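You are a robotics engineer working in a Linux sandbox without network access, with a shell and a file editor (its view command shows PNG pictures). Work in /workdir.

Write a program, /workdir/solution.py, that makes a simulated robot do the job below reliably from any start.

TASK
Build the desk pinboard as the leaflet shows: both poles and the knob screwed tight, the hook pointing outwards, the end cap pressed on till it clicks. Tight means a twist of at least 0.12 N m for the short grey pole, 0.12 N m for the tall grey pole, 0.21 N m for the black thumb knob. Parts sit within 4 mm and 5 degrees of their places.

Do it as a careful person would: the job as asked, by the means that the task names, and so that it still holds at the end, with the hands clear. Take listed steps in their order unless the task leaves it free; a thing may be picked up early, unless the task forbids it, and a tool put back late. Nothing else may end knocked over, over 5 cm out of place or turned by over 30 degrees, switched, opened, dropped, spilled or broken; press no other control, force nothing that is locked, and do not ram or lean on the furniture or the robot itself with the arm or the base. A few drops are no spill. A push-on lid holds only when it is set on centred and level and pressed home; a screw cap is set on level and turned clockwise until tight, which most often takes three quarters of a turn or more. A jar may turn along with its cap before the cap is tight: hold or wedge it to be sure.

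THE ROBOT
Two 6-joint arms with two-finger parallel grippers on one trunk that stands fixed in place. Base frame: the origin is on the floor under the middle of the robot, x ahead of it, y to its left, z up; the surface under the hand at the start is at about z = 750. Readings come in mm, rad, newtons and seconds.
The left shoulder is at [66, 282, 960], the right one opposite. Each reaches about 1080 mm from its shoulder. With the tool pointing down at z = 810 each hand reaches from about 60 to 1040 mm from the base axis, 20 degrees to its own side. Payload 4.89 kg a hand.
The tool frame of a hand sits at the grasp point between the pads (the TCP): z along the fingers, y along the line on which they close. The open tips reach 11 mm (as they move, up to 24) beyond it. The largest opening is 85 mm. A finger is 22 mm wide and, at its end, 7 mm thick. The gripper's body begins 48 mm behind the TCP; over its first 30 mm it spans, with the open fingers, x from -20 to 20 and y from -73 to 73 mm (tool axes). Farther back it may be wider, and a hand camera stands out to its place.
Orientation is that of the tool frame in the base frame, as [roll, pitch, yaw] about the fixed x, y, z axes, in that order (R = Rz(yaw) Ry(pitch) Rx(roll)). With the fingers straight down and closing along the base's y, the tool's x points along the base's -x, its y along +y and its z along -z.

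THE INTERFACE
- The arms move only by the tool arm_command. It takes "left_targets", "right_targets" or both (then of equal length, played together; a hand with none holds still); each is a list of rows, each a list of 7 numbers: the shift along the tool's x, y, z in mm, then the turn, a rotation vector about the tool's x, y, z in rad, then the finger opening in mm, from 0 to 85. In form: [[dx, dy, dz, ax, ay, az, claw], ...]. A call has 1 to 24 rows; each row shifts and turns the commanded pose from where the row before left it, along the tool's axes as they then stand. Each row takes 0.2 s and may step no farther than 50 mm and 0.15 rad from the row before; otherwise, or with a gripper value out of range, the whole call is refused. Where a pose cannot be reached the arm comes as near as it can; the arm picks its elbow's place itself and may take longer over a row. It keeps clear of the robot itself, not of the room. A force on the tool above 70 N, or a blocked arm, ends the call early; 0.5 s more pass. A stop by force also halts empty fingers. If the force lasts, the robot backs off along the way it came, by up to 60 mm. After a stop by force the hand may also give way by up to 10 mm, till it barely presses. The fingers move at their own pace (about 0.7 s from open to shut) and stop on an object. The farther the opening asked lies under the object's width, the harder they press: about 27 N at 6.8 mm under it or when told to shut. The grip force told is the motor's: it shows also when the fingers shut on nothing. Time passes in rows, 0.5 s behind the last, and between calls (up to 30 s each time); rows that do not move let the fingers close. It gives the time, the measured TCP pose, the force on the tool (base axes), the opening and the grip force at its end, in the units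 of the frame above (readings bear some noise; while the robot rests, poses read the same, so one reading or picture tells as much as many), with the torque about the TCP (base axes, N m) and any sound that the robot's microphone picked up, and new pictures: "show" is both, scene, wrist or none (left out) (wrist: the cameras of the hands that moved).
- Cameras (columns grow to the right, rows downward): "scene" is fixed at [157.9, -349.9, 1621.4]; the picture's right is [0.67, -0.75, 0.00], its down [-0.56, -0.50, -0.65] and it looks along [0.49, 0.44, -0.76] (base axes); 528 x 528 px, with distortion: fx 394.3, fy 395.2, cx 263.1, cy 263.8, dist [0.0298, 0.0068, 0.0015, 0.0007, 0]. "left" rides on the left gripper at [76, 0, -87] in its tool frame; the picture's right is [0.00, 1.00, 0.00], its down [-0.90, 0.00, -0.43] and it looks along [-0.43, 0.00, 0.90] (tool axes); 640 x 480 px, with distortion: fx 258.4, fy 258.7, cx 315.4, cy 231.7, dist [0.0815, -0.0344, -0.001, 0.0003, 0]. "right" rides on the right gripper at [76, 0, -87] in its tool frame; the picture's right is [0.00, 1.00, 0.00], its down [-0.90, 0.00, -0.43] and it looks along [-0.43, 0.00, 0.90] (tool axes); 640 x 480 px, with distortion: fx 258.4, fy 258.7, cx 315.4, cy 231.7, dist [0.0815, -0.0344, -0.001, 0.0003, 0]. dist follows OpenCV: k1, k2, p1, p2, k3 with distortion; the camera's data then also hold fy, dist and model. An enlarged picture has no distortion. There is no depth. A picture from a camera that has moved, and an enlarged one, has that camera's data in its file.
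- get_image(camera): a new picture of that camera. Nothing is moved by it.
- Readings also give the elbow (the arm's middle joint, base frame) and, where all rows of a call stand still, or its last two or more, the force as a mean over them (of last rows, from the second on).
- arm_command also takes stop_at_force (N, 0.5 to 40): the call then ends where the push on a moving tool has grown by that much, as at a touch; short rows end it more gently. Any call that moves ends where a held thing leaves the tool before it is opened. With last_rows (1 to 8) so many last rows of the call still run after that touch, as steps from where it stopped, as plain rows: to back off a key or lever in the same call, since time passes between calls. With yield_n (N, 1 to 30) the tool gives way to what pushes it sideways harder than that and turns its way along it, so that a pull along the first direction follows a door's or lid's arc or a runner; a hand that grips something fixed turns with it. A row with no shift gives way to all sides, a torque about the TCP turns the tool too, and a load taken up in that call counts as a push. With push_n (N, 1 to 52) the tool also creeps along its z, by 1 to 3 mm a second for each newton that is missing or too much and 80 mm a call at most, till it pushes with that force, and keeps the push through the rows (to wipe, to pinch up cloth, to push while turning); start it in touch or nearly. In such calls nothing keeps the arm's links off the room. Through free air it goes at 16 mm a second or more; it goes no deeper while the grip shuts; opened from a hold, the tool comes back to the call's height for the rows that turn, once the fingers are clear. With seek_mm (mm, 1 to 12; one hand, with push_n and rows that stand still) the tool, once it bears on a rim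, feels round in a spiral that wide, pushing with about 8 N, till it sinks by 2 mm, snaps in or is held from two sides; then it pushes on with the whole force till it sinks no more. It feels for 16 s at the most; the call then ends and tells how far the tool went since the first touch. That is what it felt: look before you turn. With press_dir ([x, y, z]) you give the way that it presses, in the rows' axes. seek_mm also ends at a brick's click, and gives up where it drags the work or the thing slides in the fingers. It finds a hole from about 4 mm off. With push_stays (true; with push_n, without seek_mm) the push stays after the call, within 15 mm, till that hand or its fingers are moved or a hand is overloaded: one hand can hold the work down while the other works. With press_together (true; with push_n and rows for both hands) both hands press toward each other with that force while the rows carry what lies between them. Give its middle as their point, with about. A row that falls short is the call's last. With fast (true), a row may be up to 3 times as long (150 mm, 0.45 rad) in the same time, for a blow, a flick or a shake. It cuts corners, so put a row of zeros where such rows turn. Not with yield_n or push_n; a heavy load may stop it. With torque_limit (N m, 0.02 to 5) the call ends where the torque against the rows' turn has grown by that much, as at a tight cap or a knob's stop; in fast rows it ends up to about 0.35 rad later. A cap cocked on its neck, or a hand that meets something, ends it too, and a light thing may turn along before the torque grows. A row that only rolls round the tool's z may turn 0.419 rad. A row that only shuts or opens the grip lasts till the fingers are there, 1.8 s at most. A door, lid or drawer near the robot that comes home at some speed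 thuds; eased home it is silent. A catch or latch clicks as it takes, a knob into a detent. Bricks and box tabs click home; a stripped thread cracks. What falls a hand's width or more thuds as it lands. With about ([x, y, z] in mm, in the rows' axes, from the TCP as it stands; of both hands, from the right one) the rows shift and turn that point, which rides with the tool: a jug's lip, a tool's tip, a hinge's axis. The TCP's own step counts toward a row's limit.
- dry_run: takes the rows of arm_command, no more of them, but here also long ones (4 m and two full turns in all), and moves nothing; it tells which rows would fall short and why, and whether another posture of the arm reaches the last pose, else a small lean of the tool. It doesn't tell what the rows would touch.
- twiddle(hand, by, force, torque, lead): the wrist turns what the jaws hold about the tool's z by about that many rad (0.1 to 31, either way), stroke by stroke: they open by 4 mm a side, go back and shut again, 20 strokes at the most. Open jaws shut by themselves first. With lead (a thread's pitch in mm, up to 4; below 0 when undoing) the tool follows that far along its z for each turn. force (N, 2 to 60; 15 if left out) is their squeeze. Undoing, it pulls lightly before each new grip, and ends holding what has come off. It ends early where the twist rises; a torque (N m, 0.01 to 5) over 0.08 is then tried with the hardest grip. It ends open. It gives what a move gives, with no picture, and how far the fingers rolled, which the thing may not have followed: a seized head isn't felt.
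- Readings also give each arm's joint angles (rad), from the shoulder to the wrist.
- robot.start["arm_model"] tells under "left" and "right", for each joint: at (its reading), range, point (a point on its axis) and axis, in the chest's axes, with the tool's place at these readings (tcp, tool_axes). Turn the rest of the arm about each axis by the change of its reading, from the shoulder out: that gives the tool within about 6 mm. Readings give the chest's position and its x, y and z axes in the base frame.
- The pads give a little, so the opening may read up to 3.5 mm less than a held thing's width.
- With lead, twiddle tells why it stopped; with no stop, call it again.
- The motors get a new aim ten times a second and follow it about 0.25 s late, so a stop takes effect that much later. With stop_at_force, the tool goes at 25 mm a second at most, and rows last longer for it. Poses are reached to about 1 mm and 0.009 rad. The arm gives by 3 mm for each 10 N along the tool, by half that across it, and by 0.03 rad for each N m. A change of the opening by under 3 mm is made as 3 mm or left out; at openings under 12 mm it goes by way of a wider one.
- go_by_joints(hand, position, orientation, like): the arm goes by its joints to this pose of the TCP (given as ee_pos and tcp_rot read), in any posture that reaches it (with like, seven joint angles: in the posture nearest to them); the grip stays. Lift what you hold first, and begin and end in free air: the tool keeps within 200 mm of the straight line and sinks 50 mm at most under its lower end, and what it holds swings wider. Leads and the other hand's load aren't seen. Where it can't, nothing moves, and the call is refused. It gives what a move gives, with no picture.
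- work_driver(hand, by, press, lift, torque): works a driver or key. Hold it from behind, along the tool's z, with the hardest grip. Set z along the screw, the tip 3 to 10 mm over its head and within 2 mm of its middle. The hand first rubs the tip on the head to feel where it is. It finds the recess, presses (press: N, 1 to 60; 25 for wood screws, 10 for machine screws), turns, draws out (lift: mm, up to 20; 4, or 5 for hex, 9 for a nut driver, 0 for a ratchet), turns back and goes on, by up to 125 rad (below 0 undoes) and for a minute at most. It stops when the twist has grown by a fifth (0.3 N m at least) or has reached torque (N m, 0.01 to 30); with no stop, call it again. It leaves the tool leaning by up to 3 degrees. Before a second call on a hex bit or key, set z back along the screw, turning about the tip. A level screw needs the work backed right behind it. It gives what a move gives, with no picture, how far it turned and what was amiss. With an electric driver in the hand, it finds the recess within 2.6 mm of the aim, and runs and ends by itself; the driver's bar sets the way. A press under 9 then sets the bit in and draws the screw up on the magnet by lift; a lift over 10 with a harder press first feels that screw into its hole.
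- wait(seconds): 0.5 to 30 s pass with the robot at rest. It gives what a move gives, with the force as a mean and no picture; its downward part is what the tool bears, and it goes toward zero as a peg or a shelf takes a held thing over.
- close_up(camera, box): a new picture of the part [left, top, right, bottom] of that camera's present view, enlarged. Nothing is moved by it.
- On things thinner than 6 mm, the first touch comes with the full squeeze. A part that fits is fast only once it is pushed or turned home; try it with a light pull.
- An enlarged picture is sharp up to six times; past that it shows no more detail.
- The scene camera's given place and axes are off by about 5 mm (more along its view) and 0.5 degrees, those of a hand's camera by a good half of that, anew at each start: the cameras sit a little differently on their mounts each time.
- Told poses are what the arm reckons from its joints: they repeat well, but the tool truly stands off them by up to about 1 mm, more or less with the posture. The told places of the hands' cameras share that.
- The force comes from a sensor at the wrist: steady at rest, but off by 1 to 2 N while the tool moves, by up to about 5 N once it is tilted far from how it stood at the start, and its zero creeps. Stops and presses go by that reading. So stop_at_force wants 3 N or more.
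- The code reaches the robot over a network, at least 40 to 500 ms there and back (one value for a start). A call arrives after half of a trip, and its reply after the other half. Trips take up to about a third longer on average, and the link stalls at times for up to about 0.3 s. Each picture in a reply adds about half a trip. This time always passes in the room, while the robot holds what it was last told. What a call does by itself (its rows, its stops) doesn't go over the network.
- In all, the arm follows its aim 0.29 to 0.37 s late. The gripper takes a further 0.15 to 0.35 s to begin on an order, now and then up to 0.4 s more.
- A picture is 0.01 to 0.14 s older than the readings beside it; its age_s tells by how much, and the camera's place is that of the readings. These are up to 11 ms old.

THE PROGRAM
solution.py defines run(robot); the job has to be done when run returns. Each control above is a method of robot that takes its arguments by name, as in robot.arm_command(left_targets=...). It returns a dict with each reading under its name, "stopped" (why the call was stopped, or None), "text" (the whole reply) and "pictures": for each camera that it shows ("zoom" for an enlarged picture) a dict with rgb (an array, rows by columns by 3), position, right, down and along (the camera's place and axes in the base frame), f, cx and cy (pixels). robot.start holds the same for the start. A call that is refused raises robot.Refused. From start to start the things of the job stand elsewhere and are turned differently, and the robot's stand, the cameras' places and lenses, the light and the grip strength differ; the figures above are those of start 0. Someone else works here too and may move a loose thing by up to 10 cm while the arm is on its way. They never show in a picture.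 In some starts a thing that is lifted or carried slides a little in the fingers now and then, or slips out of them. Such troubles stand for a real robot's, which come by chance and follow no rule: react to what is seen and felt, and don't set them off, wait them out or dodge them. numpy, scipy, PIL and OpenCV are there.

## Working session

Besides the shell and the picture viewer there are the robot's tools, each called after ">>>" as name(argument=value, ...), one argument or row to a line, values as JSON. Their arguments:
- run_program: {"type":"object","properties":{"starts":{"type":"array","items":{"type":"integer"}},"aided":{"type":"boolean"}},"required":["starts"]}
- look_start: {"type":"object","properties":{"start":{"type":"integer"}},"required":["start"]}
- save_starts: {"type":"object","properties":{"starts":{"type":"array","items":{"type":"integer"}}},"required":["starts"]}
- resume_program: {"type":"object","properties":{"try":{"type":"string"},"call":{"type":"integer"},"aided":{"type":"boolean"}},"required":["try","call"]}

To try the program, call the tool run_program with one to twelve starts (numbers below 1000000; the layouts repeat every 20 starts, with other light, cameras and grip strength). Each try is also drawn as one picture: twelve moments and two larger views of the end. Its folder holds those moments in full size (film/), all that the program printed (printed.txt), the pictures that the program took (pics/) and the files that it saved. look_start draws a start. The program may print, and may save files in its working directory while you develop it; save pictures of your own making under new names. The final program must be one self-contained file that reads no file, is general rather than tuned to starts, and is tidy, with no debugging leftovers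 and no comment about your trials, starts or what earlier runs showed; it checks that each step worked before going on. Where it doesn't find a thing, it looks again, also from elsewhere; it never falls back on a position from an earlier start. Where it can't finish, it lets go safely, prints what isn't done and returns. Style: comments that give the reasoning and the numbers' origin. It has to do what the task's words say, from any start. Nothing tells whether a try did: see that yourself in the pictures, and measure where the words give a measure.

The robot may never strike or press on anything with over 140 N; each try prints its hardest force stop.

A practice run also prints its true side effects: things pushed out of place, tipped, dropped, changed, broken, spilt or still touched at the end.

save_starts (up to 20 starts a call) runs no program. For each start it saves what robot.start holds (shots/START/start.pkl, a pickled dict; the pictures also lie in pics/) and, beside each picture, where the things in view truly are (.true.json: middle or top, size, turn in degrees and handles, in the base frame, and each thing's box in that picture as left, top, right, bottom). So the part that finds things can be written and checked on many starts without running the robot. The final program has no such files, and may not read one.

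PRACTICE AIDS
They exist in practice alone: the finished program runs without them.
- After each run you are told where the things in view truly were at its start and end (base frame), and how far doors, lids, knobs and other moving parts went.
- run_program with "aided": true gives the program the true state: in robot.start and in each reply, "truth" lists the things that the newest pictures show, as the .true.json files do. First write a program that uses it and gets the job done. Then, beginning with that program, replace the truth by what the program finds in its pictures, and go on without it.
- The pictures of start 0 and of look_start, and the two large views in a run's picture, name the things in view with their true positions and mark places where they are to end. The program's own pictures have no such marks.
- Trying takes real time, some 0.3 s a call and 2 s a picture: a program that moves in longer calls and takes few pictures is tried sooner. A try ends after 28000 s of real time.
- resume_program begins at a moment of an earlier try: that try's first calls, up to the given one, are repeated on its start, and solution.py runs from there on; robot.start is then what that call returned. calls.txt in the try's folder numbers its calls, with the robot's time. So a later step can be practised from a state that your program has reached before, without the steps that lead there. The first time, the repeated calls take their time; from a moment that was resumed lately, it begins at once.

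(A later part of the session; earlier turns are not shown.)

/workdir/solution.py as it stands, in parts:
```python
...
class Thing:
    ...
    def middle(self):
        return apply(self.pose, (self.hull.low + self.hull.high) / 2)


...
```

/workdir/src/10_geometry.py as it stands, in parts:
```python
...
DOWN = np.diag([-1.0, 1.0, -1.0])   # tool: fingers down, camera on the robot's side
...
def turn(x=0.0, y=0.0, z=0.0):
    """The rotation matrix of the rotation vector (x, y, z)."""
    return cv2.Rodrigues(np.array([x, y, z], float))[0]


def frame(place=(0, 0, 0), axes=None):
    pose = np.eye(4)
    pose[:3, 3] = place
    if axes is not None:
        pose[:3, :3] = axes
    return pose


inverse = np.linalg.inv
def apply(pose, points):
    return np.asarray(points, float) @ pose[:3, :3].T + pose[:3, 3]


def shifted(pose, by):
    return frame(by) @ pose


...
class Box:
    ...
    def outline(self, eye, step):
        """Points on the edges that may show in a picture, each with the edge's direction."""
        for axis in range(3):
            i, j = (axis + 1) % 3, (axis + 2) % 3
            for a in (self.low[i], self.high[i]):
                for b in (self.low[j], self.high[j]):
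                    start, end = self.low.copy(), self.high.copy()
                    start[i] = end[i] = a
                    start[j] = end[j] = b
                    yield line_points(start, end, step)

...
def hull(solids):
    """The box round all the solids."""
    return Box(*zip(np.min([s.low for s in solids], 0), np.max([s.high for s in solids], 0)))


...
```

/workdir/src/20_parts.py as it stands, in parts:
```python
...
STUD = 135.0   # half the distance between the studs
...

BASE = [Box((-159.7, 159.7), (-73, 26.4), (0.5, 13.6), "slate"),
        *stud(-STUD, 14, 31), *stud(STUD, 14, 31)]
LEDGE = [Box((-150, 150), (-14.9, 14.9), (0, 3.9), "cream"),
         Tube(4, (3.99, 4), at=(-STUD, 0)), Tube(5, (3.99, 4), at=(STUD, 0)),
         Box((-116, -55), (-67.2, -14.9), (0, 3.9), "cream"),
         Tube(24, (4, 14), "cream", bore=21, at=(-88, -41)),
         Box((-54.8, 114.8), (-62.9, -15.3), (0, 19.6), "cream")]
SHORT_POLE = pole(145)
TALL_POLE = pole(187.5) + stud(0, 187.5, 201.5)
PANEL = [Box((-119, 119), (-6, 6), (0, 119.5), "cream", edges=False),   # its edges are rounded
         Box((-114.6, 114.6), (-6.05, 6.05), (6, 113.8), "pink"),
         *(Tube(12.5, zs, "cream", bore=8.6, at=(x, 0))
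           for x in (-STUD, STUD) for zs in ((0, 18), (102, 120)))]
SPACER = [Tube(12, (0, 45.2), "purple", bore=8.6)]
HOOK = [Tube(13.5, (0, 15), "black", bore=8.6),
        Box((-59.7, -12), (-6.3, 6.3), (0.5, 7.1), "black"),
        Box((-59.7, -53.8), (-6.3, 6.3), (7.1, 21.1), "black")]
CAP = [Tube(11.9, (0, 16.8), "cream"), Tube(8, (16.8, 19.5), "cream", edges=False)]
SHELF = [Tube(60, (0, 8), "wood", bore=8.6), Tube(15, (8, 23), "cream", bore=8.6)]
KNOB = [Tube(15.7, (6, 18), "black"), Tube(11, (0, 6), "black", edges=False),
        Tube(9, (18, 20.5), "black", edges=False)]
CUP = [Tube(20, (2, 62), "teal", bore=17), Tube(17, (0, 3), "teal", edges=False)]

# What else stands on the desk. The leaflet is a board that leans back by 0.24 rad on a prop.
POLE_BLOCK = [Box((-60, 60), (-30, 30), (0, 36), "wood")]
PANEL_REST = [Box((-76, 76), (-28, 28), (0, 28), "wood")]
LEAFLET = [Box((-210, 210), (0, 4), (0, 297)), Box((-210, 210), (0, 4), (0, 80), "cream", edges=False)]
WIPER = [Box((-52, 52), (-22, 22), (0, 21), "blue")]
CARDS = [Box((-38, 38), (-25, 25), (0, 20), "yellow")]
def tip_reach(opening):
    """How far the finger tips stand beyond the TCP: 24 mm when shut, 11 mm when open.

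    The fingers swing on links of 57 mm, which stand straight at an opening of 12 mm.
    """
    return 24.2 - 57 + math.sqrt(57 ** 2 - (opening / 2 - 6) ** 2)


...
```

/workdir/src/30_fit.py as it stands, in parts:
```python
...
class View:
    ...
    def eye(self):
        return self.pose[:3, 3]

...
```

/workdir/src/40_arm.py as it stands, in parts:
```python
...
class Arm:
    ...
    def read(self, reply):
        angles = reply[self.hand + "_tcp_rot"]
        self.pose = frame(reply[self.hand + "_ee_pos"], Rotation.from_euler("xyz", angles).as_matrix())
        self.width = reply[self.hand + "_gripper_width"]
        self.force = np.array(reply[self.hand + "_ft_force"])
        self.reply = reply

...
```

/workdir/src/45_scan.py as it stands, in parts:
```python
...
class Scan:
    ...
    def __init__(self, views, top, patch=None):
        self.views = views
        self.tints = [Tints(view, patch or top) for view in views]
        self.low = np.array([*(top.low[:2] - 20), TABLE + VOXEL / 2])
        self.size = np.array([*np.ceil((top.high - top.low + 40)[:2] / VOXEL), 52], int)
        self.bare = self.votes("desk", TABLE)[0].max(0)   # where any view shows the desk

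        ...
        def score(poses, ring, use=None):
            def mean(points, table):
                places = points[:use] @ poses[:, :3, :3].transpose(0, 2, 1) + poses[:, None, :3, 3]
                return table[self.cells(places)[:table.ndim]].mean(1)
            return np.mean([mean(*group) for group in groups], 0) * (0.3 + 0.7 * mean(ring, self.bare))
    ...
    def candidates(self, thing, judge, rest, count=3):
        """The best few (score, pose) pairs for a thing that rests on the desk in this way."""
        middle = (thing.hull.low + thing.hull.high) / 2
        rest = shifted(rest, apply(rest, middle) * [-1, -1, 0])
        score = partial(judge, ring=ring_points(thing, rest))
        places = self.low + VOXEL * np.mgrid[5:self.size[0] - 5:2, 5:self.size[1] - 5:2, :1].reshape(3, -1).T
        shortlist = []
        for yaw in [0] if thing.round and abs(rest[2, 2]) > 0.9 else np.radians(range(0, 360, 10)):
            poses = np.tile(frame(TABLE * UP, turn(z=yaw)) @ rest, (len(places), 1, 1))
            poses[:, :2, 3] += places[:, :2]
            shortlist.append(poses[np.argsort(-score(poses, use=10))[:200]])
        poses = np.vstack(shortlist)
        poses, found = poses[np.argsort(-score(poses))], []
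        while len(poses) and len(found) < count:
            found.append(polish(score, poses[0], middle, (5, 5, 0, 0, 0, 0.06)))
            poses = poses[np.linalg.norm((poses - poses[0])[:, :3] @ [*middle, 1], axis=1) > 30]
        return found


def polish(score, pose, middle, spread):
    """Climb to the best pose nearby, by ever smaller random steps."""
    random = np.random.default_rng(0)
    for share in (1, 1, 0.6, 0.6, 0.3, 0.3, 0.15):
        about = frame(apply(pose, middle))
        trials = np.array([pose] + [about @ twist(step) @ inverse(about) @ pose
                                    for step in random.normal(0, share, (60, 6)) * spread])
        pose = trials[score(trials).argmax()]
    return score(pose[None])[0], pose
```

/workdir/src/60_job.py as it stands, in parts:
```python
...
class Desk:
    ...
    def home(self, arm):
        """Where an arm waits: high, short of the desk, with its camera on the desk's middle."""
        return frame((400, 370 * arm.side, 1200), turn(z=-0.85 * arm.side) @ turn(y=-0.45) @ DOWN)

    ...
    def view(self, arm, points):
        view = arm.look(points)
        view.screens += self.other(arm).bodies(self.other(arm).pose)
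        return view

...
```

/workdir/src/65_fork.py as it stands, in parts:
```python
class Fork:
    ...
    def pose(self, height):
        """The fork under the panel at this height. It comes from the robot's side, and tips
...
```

View /workdir/pics/a.png

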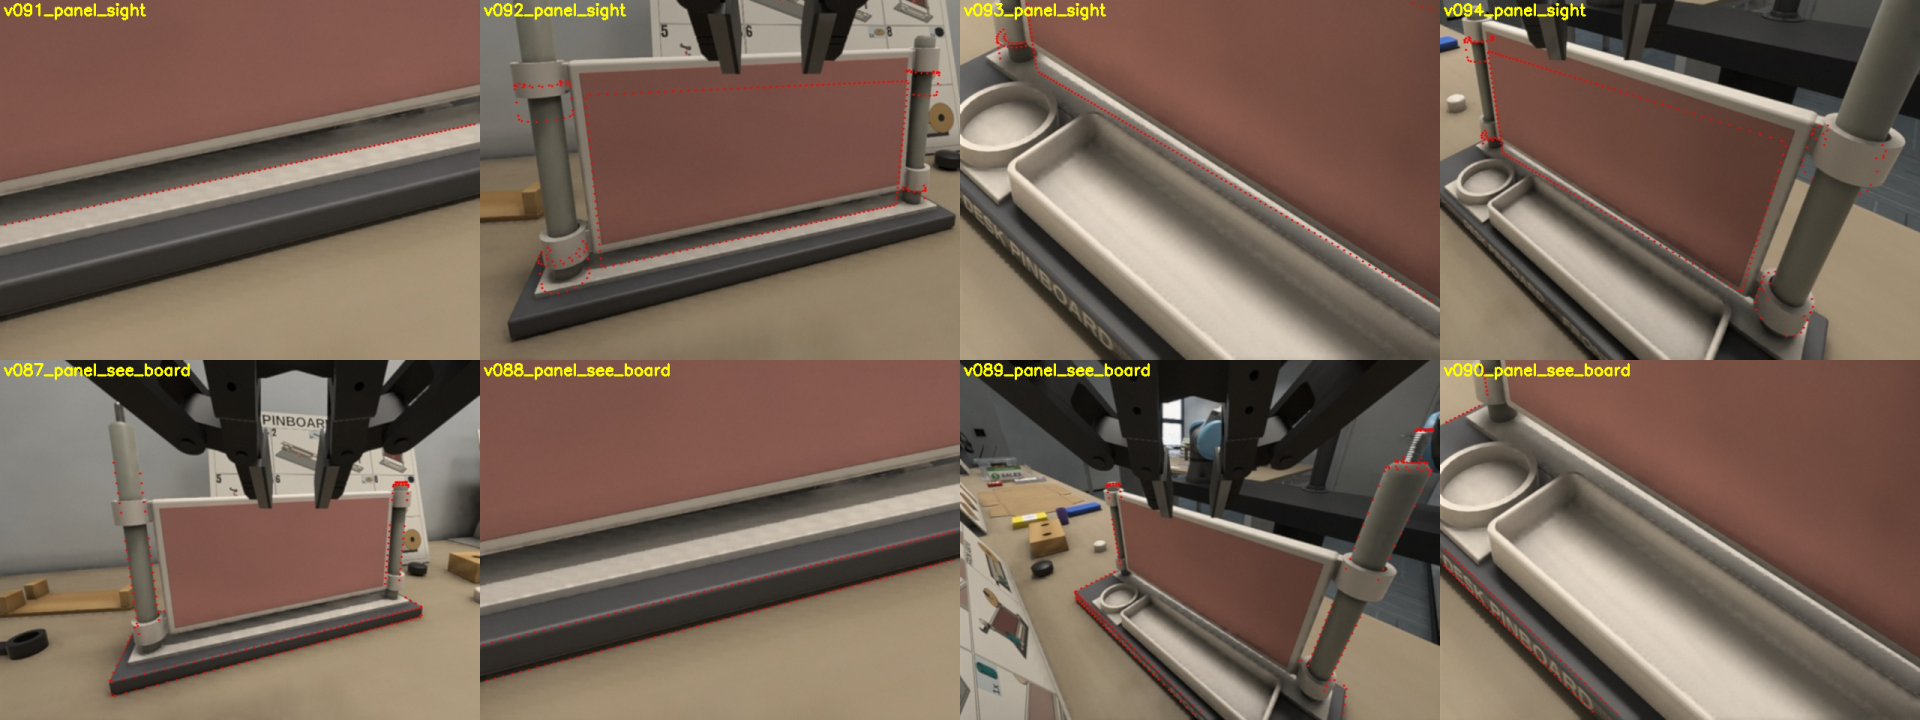

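```bash
cd /workdir; cp -r src /tmp/src_026; grep -rh "heard" runs/026_start9/log.txt | head -3 | cut -c1-330; python3 - <<'E'
s=open('src/20_parts.py').read()
s=s.replace('''BASE = [Box((-159.7, 159.7), (-73, 26.4), (0.5, 13.6), "slate"),
''','''# Only the base's upper edges count: the lower ones drown in its shadow.
BASE = [Box((-159.7, 159.7), (-73, 26.4), (0, 13.6), "slate", edges=False),
        Box((-159.7, 159.7), (-73, 26.4), (13.59, 13.6)),
''')
a=s.index('LEAFLET = '); b=s.index('WIPER = ')
s=s[:a]+'''LEAFLET = [Box((-210, 210), (0, 4), (0, 297)), Box((-210, 210), (0, 4), (0, 80), "cream", edges=False),
           Box((-210, 210), (4, 130), (0, 40), edges=False)]
'''+s[b:]
s=s.replace("leans back by 0.24 rad on a prop.","leans back by 0.24 rad on a foot.")
s=s.replace('''            i, j = (axis + 1) % 3, (axis + 2) % 3
''','')
open('src/20_parts.py','w').write(s)
E
cat > src/25_kit.py <<'E'


UPRIGHT = np.eye(4)
IN_HOLDER = frame((0, 0, 6))   # the block and the rest carry poles and panel 6 mm over the desk
ALL_ROUND = np.radians(range(0, 360, 10))


class Thing:
    """Something on the desk; its pose is None till it has been found.

    rests: the ways in which it may rest on the desk. yaws: how it may be turned then.
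    """

    def __init__(self, name, solids, spins=1, rests=(UPRIGHT,), yaws=ALL_ROUND):
        self.name, self.solids, self.rests, self.yaws, self.pose = name, solids, rests, yaws, None
        self.hull = hull(solids)
        self.middle = (self.hull.low + self.hull.high) / 2
        # The turns about its z that leave it looking the same.
        self.spins = [frame(axes=turn(z=2 * math.pi * k / spins)) for k in range(spins)]
        self.round = spins > 2

    @property
    def body(self):
        return self.pose, self.solids

    def yaw_shows(self, pose):
        return not self.round or abs(pose[2, 2]) < 0.9

    def reversed(self, pose):
        """The pose with the thing's ends swapped, by half a turn about the upright through its middle."""
        about = frame(apply(pose, self.middle))
        return about @ frame(axes=turn(z=math.pi)) @ inverse(about) @ pose


def bystanders():
    """What stands on the desk beside the kit. Leaflets are set up to be read from the front."""
    leaflets = [Thing("leaflet", LEAFLET, 1, [frame(axes=turn(x=-0.24))], np.radians(range(-120, -59, 5)))
                for _ in range(2)]
    return leaflets + [Thing("pole block", POLE_BLOCK, 2), Thing("wiper", WIPER, 2), Thing("cards", CARDS, 2)]


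# A way to hold a part: the pads close on `width` mm, about the upright line through (x, y),
# with their ends no lower than `floor`. At heading 0 they close along the part's y.
Hold = namedtuple("Hold", "x y floor width heading")

# Where a part meets the end of a pole or stud: the point of the part that has to be lined
# up, and how high over its place the part is then.
Gate = namedtuple("Gate", "point height")


class Part(Thing):
    """place: its origin on the pinboard. twist: what the task calls tight, in N m.
    proud: how high over its place it may come to rest before it is screwed or pressed home.
    sight: how high over its first gate it waits, so that the rim under it stays in view."""

    def __init__(self, name, solids, place, gates, holds, spins=24, twist=0.0, proud=0.0, sight=25.0):
        super().__init__(name, solids, spins)
        self.place, self.holds, self.twist, self.proud = frame(place), holds, twist, proud
        self.gates = gates if isinstance(gates, list) else [Gate((0, 0, 0), gates)]
        self.over = self.gates[0].height + sight
        self.fits = self.spins if self.round else self.spins[:1]
        radius, length = self.hull.high[0], self.hull.high[2]
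        self.rolls = self.round and length > radius   # it can lie on its side
        if self.rolls:
            self.rests = [UPRIGHT, frame((0, 0, radius), turn(y=math.pi / 2))]
        if solids in (CAP, KNOB, CUP):
            self.rests.append(frame((0, 0, length), turn(y=math.pi)))
        if solids is PANEL:
            self.rests = [IN_HOLDER]

    def grips(self):
        """(cost, width, the tool's pose in the part's frame) for all ways to grip the part.

        A part that is to be screwed is best held along its axis, since it needs no new grip then.
        """
        for hold, lean in product(self.holds, LEANS):
            yield abs(lean) * (3 if self.twist else 1), hold.width, grip_pose(hold, lean)
        if not self.rolls:
            return
        # A hand that leans by about 45 degrees can stand a lying part up, or lay an upturned one down.
        width, length = self.holds[0].width, self.hull.high[2]
        upturned = frame((0, 0, length), turn(x=math.pi))
        for off, lean, side in product((0, 25, -25, 50) if length > 100 else (0,), (0.79, 0.62, 0.96), (-1, 1)):
            hold = Hold(0, 0, max(length / 2 - 14 + off, 3), width, 0)
            for end in (UPRIGHT, upturned):
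                yield 3 + abs(off) / 100 + abs(lean - 0.79), width, end @ side_grip(hold, side * lean)
            if lean == 0.79:
                yield 3 + abs(off) / 100, width, side_grip(hold._replace(floor=length / 2 - 11 + off),
                                                           side * math.pi / 2)


LEANS = np.radians([0, 10, -10, 20, -20, 30, -30, 40, -40, 50, -50])


def kit():
    """The parts in the leaflet's order."""
    half, quarter = math.pi, math.pi / 2
    hook_holds = [Hold(0, 0, 2.5, 27, side + off) for side in (0, half) for off in (0, -0.35, 0.35)]
    hook_holds += [Hold(-23.1, 0, 2.5, 73.2, side) for side in (quarter, -quarter)]
    rings = [Gate((STUD, 0, 0), 187.5), Gate((-STUD, 0, 0), 145),
             Gate((STUD, 0, 102), 85.5), Gate((-STUD, 0, 102), 43)]
    return [
        # The ledge's holes have 1 and 2 mm of play, so it is lined up at a third of the way between them.
        Part("ledge", LEDGE, (0, 0, 14), [Gate((-STUD / 3, 0, 0), 17)],
             [Hold(0, -39, 6, 48, 0), Hold(30, -39, 6, 48, half)], 1, sight=55),
        Part("short pole", SHORT_POLE, (-STUD, 0, 18), 13, [Hold(0, 0, 115, 16, 0)], twist=0.12, proud=7),
        Part("tall pole", TALL_POLE, (STUD, 0, 18), 13, [Hold(0, 0, 158, 16, 0)], twist=0.12, proud=7),
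        Part("panel", PANEL, (0, 0, 18), rings, [Hold(-30, 0, 88, 12, side) for side in (0, half)], 2),
        Part("spacer", SPACER, (STUD, 0, 138), 67.5, [Hold(0, 0, 20, 24, 0)]),
        Part("hook", HOOK, (-STUD, 0, 138), 25, hook_holds, 1),
        Part("end cap", CAP, (-STUD, 0, 154), 9, [Hold(0, 0, 3, 24, 0)], proud=5),
        Part("shelf", SHELF, (STUD, 0, 183), 22.5, [Hold(0, 0, 10, 30, 0)]),
        Part("knob", KNOB, (STUD, 0, 206), 13.5, [Hold(0, 0, 4, 31, 0)], twist=0.21, proud=7),
        Part("cup", CUP, (-88, -41, 18), 10, [Hold(0, 0, 34, 40, 0)]),
    ]


def grip_pose(hold, lean):
    """The tool's pose in the part's frame; it leans about the line on which the pads close."""
    axes = turn(z=hold.heading) @ DOWN @ turn(y=lean)
    tip = tip_reach(hold.width)
    # A leaning pad is shifted toward its low corner, so that it still covers a low part.
    on_line = np.array([-8 * math.sin(lean), 0, tip - 6])
    low_corner = np.array([-11 * np.sign(math.sin(lean)), 0, tip])
    return frame((*(np.array([hold.x, hold.y]) - (axes @ on_line)[:2]),
                  hold.floor - (axes @ low_corner)[2]), axes)


def side_grip(hold, lean):
    """A leaning grip in which the finger tips stay 1.5 mm off the desk that the part lies on."""
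    grip = grip_pose(hold, lean)
    way = np.sign(grip[0, 2])
    corners = apply(grip, [(x, 0, tip_reach(hold.width)) for x in (-11, 11)])
    return shifted(grip, (way * (hold.width / 2 - 1.5 - (way * corners[:, 0]).max()), 0, 0))
E
python3 - <<'E'
s=open('/workdir/src/45_scan.py').read()
s=s.replace("""        middle = (thing.hull.low + thing.hull.high) / 2
        rest = shifted(rest, apply(rest, middle) * [-1, -1, 0])
""","""        rest = shifted(rest, apply(rest, thing.middle) * [-1, -1, 0])
""").replace("for yaw in [0] if thing.round and abs(rest[2, 2]) > 0.9 else np.radians(range(0, 360, 10)):","for yaw in thing.yaws if thing.yaw_shows(rest) else [0]:")
s=s.replace("poses[0], middle, (5, 5, 0, 0, 0, 0.06)))","poses[0], thing.middle))").replace("[*middle, 1]","[*thing.middle, 1]")
s=s.replace("The best few (score, pose) pairs for","The best few poses for").replace("def polish(score, pose, middle, spread):","def polish(score, pose, middle):").replace("(60, 6)) * spread]","(60, 6)) * (5, 5, 0, 0, 0, 0.06)]").replace("return score(pose[None])[0], pose","return pose")
s=s.replace(", 52], int)",", 60], int)")
open('/workdir/src/45_scan.py','w').write(s)
E
```

```text
    [right n10 {'push_n': 20, 'press_dir': [0.09093072440862186, 0.006333561978150307, 0.9958370797229794]} miss1.8] t1009 p[678.2 178.8 948.6] F[-1.4 -2.7 19.8] T[-0.23  0.35  0.07] w0.0   ['heard: snap']
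```

```bash
cd /workdir && ls src dev && wc -l src/*.py && cat src/00*.py src/10_geometry.py src/20_parts.py src/25_kit.py
```

```text
dev:
_state.py
aid.py
aidlib.py
base.py
col.py
col2.py
d1.py
d2.py
dims.py
e1.py
e2.py
e3.py
e4.py
e5.py
e6.py
e7.py
e8.py
e9.py
exp.py
ld.py
lg.sh
lib.py
m.py
mkres.py
mont.py
rect.py
res.py
s1.py
sd.py
show.py
t1.py
t2.py
t3.py
t4.py
t5.py
t6.py
t7.py
t8.py
t9.py
trace.py

src:
10_geometry.py
20_parts.py
25_kit.py
30_fit.py
40_arm.py
45_scan.py
50_plan.py
60_job.py
65_fork.py
70_build.py
  223 src/10_geometry.py
   78 src/20_parts.py
  134 src/25_kit.py
  221 src/30_fit.py
  181 src/40_arm.py
  179 src/45_scan.py
  115 src/50_plan.py
  165 src/60_job.py
   95 src/65_fork.py
  203 src/70_build.py
 1594 total
import math
from collections import namedtuple
from copy import copy
from functools import lru_cache, partial
from itertools import combinations, product

import cv2
import numpy as np
from scipy.spatial.distance import cdist
from scipy.spatial.transform import Rotation

# ======================================================================================
# Frames. Lengths are in mm, angles in rad; a pose is a 4 x 4 matrix.
# ======================================================================================

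UP = np.array([0.0, 0.0, 1.0])
DOWN = np.diag([-1.0, 1.0, -1.0])   # tool: fingers down, camera on the robot's side
TABLE = 750.0                       # height of the desk top, from the task


def turn(x=0.0, y=0.0, z=0.0):
    """The rotation matrix of the rotation vector (x, y, z)."""
    return cv2.Rodrigues(np.array([x, y, z], float))[0]


def frame(place=(0, 0, 0), axes=None):
    pose = np.eye(4)
    pose[:3, 3] = place
    if axes is not None:
        pose[:3, :3] = axes
    return pose


inverse = np.linalg.inv


def apply(pose, points):
    return np.asarray(points, float) @ pose[:3, :3].T + pose[:3, 3]


def shifted(pose, by):
    return frame(by) @ pose


def raised(pose, by):
    return shifted(pose, by * UP)


def twist(step):
    """The pose that shifts by step[:3] and turns by step[3:]."""
    return frame(step[:3], turn(*step[3:]))


def rotvec(axes):
    return Rotation.from_matrix(axes).as_rotvec()


def heading(pose):
    return math.atan2(pose[1, 0], pose[0, 0])


def unit(vector):
    return vector / np.linalg.norm(vector, axis=-1, keepdims=True)


def wrap(angle):
    return (angle + math.pi) % (2 * math.pi) - math.pi


# ======================================================================================
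# Solids: every thing is a few boxes and upright tubes in a frame of its own.
# ======================================================================================

class Box:
    def __init__(self, xs, ys, zs, colour=None, edges=True):
        self.low, self.high = np.sort(np.array([xs, ys, zs], float), axis=1).T
        self.colour, self.edges = colour, edges

    def distance(self, points):
        """Signed distance of the points from the solid."""
        over = np.maximum(self.low - points, points - self.high)
        return np.linalg.norm(np.maximum(over, 0), axis=-1) + np.minimum(over.max(-1), 0)

    def blocks(self, points, rays):
        """Whether the solid lies on the way from each point to point + ray."""
        rays = np.where(np.abs(rays) < 1e-9, 1e-9, rays)
        a, b = (self.low - points) / rays, (self.high - points) / rays
        return np.maximum(np.minimum(a, b).max(-1), 0) < np.minimum(np.maximum(a, b).min(-1), 1)

    def outline(self, eye, step):
        """Points on the edges that may show in a picture, each with the edge's direction."""
        for axis in range(3):
            i, j = (axis + 1) % 3, (axis + 2) % 3
            for a in (self.low[i], self.high[i]):
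                for b in (self.low[j], self.high[j]):
                    start, end = self.low.copy(), self.high.copy()
                    start[i] = end[i] = a
                    start[j] = end[j] = b
                    yield line_points(start, end, step)

    def skin(self, step):
        """Points all over the surface, about step apart."""
        ticks = (np.linspace(a, b, math.ceil((b - a) / step) + 1) for a, b in zip(self.low, self.high))
        points = np.array(list(product(*ticks)))
        return points[self.distance(points) > -1e-6]


class Tube:
    def __init__(self, radius, zs, colour=None, bore=0.0, at=(0, 0), edges=True):
        self.low = np.array([*np.subtract(at, radius), zs[0]], float)
        self.high = np.array([*np.add(at, radius), zs[1]], float)
        self.radius, self.bore, self.colour, self.edges = radius, bore, colour, edges

    @property
    def at(self):
        return self.low[:2] + self.radius

    def distance(self, points):
        r = np.linalg.norm(points[..., :2] - self.at, axis=-1)
        across = np.maximum(r - self.radius, self.bore - r) if self.bore else r - self.radius
        along = np.maximum(self.low[2] - points[..., 2], points[..., 2] - self.high[2])
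        return (np.hypot(np.maximum(across, 0), np.maximum(along, 0))
                + np.minimum(np.maximum(across, along), 0))

    def blocks(self, points, rays):
        start, way = points[:, :2] - self.at, rays[:, :2]
        square = (way ** 2).sum(-1) + 1e-12
        nearest = -(start * way).sum(-1) / square
        miss = (start ** 2).sum(-1) - nearest ** 2 * square
        half, half_bore = (np.sqrt(np.maximum(r * r - miss, 0) / square)
                           for r in (self.radius, self.bore))
        rise = np.where(np.abs(rays[:, 2]) < 1e-9, 1e-9, rays[:, 2])
        a, b = (self.low[2] - points[:, 2]) / rise, (self.high[2] - points[:, 2]) / rise
        first = np.maximum(np.maximum(np.minimum(a, b), nearest - half), 0)
        last = np.minimum(np.minimum(np.maximum(a, b), nearest + half), 1)
        through_bore = (first >= nearest - half_bore) & (last <= nearest + half_bore)
        return (first < last) & ~through_bore

    def outline(self, eye, step):
        for radius in filter(None, (self.radius, self.bore)):
            count = max(12, int(2 * math.pi * radius / step))
            angle = np.arange(count) * 2 * math.pi / count
            out = np.c_[np.cos(angle), np.sin(angle), np.zeros(count)]
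            for z in (self.low[2], self.high[2]):
                yield out * radius + [*self.at, z], np.cross(UP, out)
        to_eye = eye[:2] - self.at
        if np.linalg.norm(to_eye) > 1.5 * self.radius:
            for side in (-1, 1):
                angle = (math.atan2(to_eye[1], to_eye[0])
                         + side * math.acos(self.radius / np.linalg.norm(to_eye)))
                x, y = self.at + self.radius * np.array([math.cos(angle), math.sin(angle)])
                yield line_points(np.array([x, y, self.low[2]]),
                                  np.array([x, y, self.high[2]]), step)

    def skin(self, step):
        angles = np.linspace(0, 2 * math.pi, max(8, int(2 * math.pi * self.radius / step)), False)
        levels = np.linspace(self.low[2], self.high[2], math.ceil((self.high - self.low)[2] / step) + 1)
        return np.array([[*(self.at + self.radius * np.array([math.cos(a), math.sin(a)])), z]
                         for a, z in product(angles, levels)])


class Balls:
    """A chain of balls, for an arm's links."""

    def __init__(self, centres, radii):
        self.centres, self.radii = centres, radii
        self.low, self.high = (centres - radii[:, None]).min(0), (centres + radii[:, None]).max(0)

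    def distance(self, points):
        return (cdist(points, self.centres) - self.radii).min(1)

    def blocks(self, points, rays):
        to_centres = self.centres - points[:, None]
        shares = np.clip(np.einsum("ijk,ik->ij", to_centres, rays) / (rays ** 2).sum(1)[:, None], 0, 1)
        return (np.linalg.norm(to_centres - shares[..., None] * rays[:, None], axis=2) < self.radii).any(1)


def line_points(start, end, step):
    """Points along a line, none within 2 mm of its ends, where corners are rounded."""
    length = np.linalg.norm(end - start)
    along = np.linspace(2, length - 2, int(max(length - 4, 0) / step))
    way = (end - start) / max(length, 1e-9)
    return start + along[:, None] * way, np.tile(way, (len(along), 1))


def moved(solid, by):
    solid = copy(solid)
    solid.low, solid.high = solid.low + by, solid.high + by
    return solid


def hull(solids):
    """The box round all the solids."""
    return Box(*zip(np.min([s.low for s in solids], 0), np.max([s.high for s in solids], 0)))


def skin(solids, step):
    return np.vstack([solid.skin(step) for solid in solids])


def gaps(points, radii, bodies, within):
    """The room between balls at the points and each body, a (pose, solids) pair, near them."""
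    result = [within]
    for pose, solids in bodies:
        local = apply(inverse(pose), points)
        near = hull(solids).distance(local) - radii < within
        if near.any():
            result.append(min((solid.distance(local[near]) - radii[near]).min() for solid in solids))
    return np.minimum(result, within)


def hidden(points, eye, bodies):
    """Which points one of the bodies hides from the eye."""
    rays = eye - points
    points = points + 0.4 * unit(rays)   # off the surface that they lie on
    result = np.zeros(len(points), bool)
    for pose, solids in bodies:
        local, local_rays = apply(inverse(pose), points), rays @ pose[:3, :3]
        if len(solids) == 1 or hull(solids).blocks(local, local_rays).any():
            for solid in solids:
                result |= solid.blocks(local, local_rays)
    return result


# ======================================================================================
# The kit, as measured in calibrated close-ups. The base's frame is the pinboard's: its
# origin lies on the desk midway between the studs, x runs from the short pole to the tall
# one and y to the back. The other parts have their origin under their holes.
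# ======================================================================================

STUD = 135.0   # half the distance between the studs


def stud(x, foot, top):
    """An M6 stud with its chamfered end."""
    return [Tube(3, (foot, top - 0.6), at=(x, 0)), Tube(2.4, (top - 0.01, top), at=(x, 0))]


def pole(length, foot=0.0):
    """A pole of 16 mm, chamfered to 11 mm at its top."""
    return [Tube(8, (foot, length - 3), "grey"), Tube(5.5, (length - 0.01, length))]


# Only the base's upper edges count: the lower ones drown in its shadow.
BASE = [Box((-159.7, 159.7), (-73, 26.4), (0, 13.6), "slate", edges=False),
        Box((-159.7, 159.7), (-73, 26.4), (13.59, 13.6)),
        *stud(-STUD, 14, 31), *stud(STUD, 14, 31)]
LEDGE = [Box((-150, 150), (-14.9, 14.9), (0, 3.9), "cream"),
         Tube(4, (3.99, 4), at=(-STUD, 0)), Tube(5, (3.99, 4), at=(STUD, 0)),
         Box((-116, -55), (-67.2, -14.9), (0, 3.9), "cream"),
         Tube(24, (4, 14), "cream", bore=21, at=(-88, -41)),
         Box((-54.8, 114.8), (-62.9, -15.3), (0, 19.6), "cream")]
SHORT_POLE = pole(145)
TALL_POLE = pole(187.5) + stud(0, 187.5, 201.5)
PANEL = [Box((-119, 119), (-6, 6), (0, 119.5), "cream", edges=False),   # its edges are rounded
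         Box((-114.6, 114.6), (-6.05, 6.05), (6, 113.8), "pink"),
         *(Tube(12.5, zs, "cream", bore=8.6, at=(x, 0))
           for x in (-STUD, STUD) for zs in ((0, 18), (102, 120)))]
SPACER = [Tube(12, (0, 45.2), "purple", bore=8.6)]
HOOK = [Tube(13.5, (0, 15), "black", bore=8.6),
        Box((-59.7, -12), (-6.3, 6.3), (0.5, 7.1), "black"),
        Box((-59.7, -53.8), (-6.3, 6.3), (7.1, 21.1), "black")]
CAP = [Tube(11.9, (0, 16.8), "cream"), Tube(8, (16.8, 19.5), "cream", edges=False)]
SHELF = [Tube(60, (0, 8), "wood", bore=8.6), Tube(15, (8, 23), "cream", bore=8.6)]
KNOB = [Tube(15.7, (6, 18), "black"), Tube(11, (0, 6), "black", edges=False),
        Tube(9, (18, 20.5), "black", edges=False)]
CUP = [Tube(20, (2, 62), "teal", bore=17), Tube(17, (0, 3), "teal", edges=False)]


# What else stands on the desk. The leaflet is a board that leans back by 0.24 rad on a foot.
POLE_BLOCK = [Box((-60, 60), (-30, 30), (0, 36), "wood")]
PANEL_REST = [Box((-76, 76), (-28, 28), (0, 28), "wood")]
LEAFLET = [Box((-210, 210), (0, 4), (0, 297)), Box((-210, 210), (0, 4), (0, 80), "cream", edges=False),
           Box((-210, 210), (4, 130), (0, 40), edges=False)]
WIPER = [Box((-52, 52), (-22, 22), (0, 21), "blue")]
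CARDS = [Box((-38, 38), (-25, 25), (0, 20), "yellow")]


def tip_reach(opening):
    """How far the finger tips stand beyond the TCP: 24 mm when shut, 11 mm when open.

    The fingers swing on links of 57 mm, which stand straight at an opening of 12 mm.
    """
    return 24.2 - 57 + math.sqrt(57 ** 2 - (opening / 2 - 6) ** 2)


def gripper(opening):
    """The gripper's solids in the tool's frame, as the other hand's camera shows them."""
    half, tip = opening / 2, tip_reach(opening)
    solids = [Tube(39, (-190, -98)), Box((-20, 20), (-42, 42), (-100, -48)),
              Box((-56, -30), (-19, 19), (-122, -80))]
    for side in (-1, 1):
        solids += [Box((-11, 11), (side * half, side * (half + 7.5)), (tip - 38, tip)),
                   Box((-11, 11), (side * half, side * (half + 14)), (tip - 38, tip - 8)),
                   Box((-14, 14), (side * half, side * (half + 30)), (tip - 54, tip - 40)),
                   Box((-20, 20), (side * min(half, 0.55 * half + 3), side * (0.45 * half + 54)),
                       (-98, tip - 50))]
    return solids


CAMERA_HOUSING = Box((38, 98), (-14, 14), (-125, -82))


UPRIGHT = np.eye(4)
IN_HOLDER = frame((0, 0, 6))   # the block and the rest carry poles and panel 6 mm over the desk
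ALL_ROUND = np.radians(range(0, 360, 10))


class Thing:
    """Something on the desk; its pose is None till it has been found.

    rests: the ways in which it may rest on the desk. yaws: how it may be turned then.
    """

    def __init__(self, name, solids, spins=1, rests=(UPRIGHT,), yaws=ALL_ROUND):
        self.name, self.solids, self.rests, self.yaws, self.pose = name, solids, rests, yaws, None
        self.hull = hull(solids)
        self.middle = (self.hull.low + self.hull.high) / 2
        # The turns about its z that leave it looking the same.
        self.spins = [frame(axes=turn(z=2 * math.pi * k / spins)) for k in range(spins)]
        self.round = spins > 2

    @property
    def body(self):
        return self.pose, self.solids

    def yaw_shows(self, pose):
        return not self.round or abs(pose[2, 2]) < 0.9

    def reversed(self, pose):
        """The pose with the thing's ends swapped, by half a turn about the upright through its middle."""
        about = frame(apply(pose, self.middle))
        return about @ frame(axes=turn(z=math.pi)) @ inverse(about) @ pose


def bystanders():
    """What stands on the desk beside the kit. Leaflets are set up to be read from the front."""
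    leaflets = [Thing("leaflet", LEAFLET, 1, [frame(axes=turn(x=-0.24))], np.radians(range(-120, -59, 5)))
                for _ in range(2)]
    return leaflets + [Thing("pole block", POLE_BLOCK, 2), Thing("wiper", WIPER, 2), Thing("cards", CARDS, 2)]


# A way to hold a part: the pads close on `width` mm, about the upright line through (x, y),
# with their ends no lower than `floor`. At heading 0 they close along the part's y.
Hold = namedtuple("Hold", "x y floor width heading")

# Where a part meets the end of a pole or stud: the point of the part that has to be lined
# up, and how high over its place the part is then.
Gate = namedtuple("Gate", "point height")


class Part(Thing):
    """place: its origin on the pinboard. twist: what the task calls tight, in N m.
    proud: how high over its place it may come to rest before it is screwed or pressed home.
    sight: how high over its first gate it waits, so that the rim under it stays in view."""

    def __init__(self, name, solids, place, gates, holds, spins=24, twist=0.0, proud=0.0, sight=25.0):
        super().__init__(name, solids, spins)
        self.place, self.holds, self.twist, self.proud = frame(place), holds, twist, proud
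        self.gates = gates if isinstance(gates, list) else [Gate((0, 0, 0), gates)]
        self.over = self.gates[0].height + sight
        self.fits = self.spins if self.round else self.spins[:1]
        radius, length = self.hull.high[0], self.hull.high[2]
        self.rolls = self.round and length > radius   # it can lie on its side
        if self.rolls:
            self.rests = [UPRIGHT, frame((0, 0, radius), turn(y=math.pi / 2))]
        if solids in (CAP, KNOB, CUP):
            self.rests.append(frame((0, 0, length), turn(y=math.pi)))
        if solids is PANEL:
            self.rests = [IN_HOLDER]

    def grips(self):
        """(cost, width, the tool's pose in the part's frame) for all ways to grip the part.

        A part that is to be screwed is best held along its axis, since it needs no new grip then.
        """
        for hold, lean in product(self.holds, LEANS):
            yield abs(lean) * (3 if self.twist else 1), hold.width, grip_pose(hold, lean)
        if not self.rolls:
            return
        # A hand that leans by about 45 degrees can stand a lying part up, or lay an upturned one down.
        width, length = self.holds[0].width, self.hull.high[2]
        upturned = frame((0, 0, length), turn(x=math.pi))
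        for off, lean, side in product((0, 25, -25, 50) if length > 100 else (0,), (0.79, 0.62, 0.96), (-1, 1)):
            hold = Hold(0, 0, max(length / 2 - 14 + off, 3), width, 0)
            for end in (UPRIGHT, upturned):
                yield 3 + abs(off) / 100 + abs(lean - 0.79), width, end @ side_grip(hold, side * lean)
            if lean == 0.79:
                yield 3 + abs(off) / 100, width, side_grip(hold._replace(floor=length / 2 - 11 + off),
                                                           side * math.pi / 2)


LEANS = np.radians([0, 10, -10, 20, -20, 30, -30, 40, -40, 50, -50])


def kit():
    """The parts in the leaflet's order."""
    half, quarter = math.pi, math.pi / 2
    hook_holds = [Hold(0, 0, 2.5, 27, side + off) for side in (0, half) for off in (0, -0.35, 0.35)]
    hook_holds += [Hold(-23.1, 0, 2.5, 73.2, side) for side in (quarter, -quarter)]
    rings = [Gate((STUD, 0, 0), 187.5), Gate((-STUD, 0, 0), 145),
             Gate((STUD, 0, 102), 85.5), Gate((-STUD, 0, 102), 43)]
    return [
        # The ledge's holes have 1 and 2 mm of play, so it is lined up at a third of the way between them.
        Part("ledge", LEDGE, (0, 0, 14), [Gate((-STUD / 3, 0, 0), 17)],
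             [Hold(0, -39, 6, 48, 0), Hold(30, -39, 6, 48, half)], 1, sight=55),
        Part("short pole", SHORT_POLE, (-STUD, 0, 18), 13, [Hold(0, 0, 115, 16, 0)], twist=0.12, proud=7),
        Part("tall pole", TALL_POLE, (STUD, 0, 18), 13, [Hold(0, 0, 158, 16, 0)], twist=0.12, proud=7),
        Part("panel", PANEL, (0, 0, 18), rings, [Hold(-30, 0, 88, 12, side) for side in (0, half)], 2),
        Part("spacer", SPACER, (STUD, 0, 138), 67.5, [Hold(0, 0, 20, 24, 0)]),
        Part("hook", HOOK, (-STUD, 0, 138), 25, hook_holds, 1),
        Part("end cap", CAP, (-STUD, 0, 154), 9, [Hold(0, 0, 3, 24, 0)], proud=5),
        Part("shelf", SHELF, (STUD, 0, 183), 22.5, [Hold(0, 0, 10, 30, 0)]),
        Part("knob", KNOB, (STUD, 0, 206), 13.5, [Hold(0, 0, 4, 31, 0)], twist=0.21, proud=7),
        Part("cup", CUP, (-88, -41, 18), 10, [Hold(0, 0, 34, 40, 0)]),
    ]


def grip_pose(hold, lean):
    """The tool's pose in the part's frame; it leans about the line on which the pads close."""
    axes = turn(z=hold.heading) @ DOWN @ turn(y=lean)
    tip = tip_reach(hold.width)
    # A leaning pad is shifted toward its low corner, so that it still covers a low part.
    on_line = np.array([-8 * math.sin(lean), 0, tip - 6])
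    low_corner = np.array([-11 * np.sign(math.sin(lean)), 0, tip])
    return frame((*(np.array([hold.x, hold.y]) - (axes @ on_line)[:2]),
                  hold.floor - (axes @ low_corner)[2]), axes)


def side_grip(hold, lean):
    """A leaning grip in which the finger tips stay 1.5 mm off the desk that the part lies on."""
    grip = grip_pose(hold, lean)
    way = np.sign(grip[0, 2])
    corners = apply(grip, [(x, 0, tip_reach(hold.width)) for x in (-11, 11)])
    return shifted(grip, (way * (hold.width / 2 - 1.5 - (way * corners[:, 0]).max()), 0, 0))cat: 'src/00*.py': No such file or directory
```

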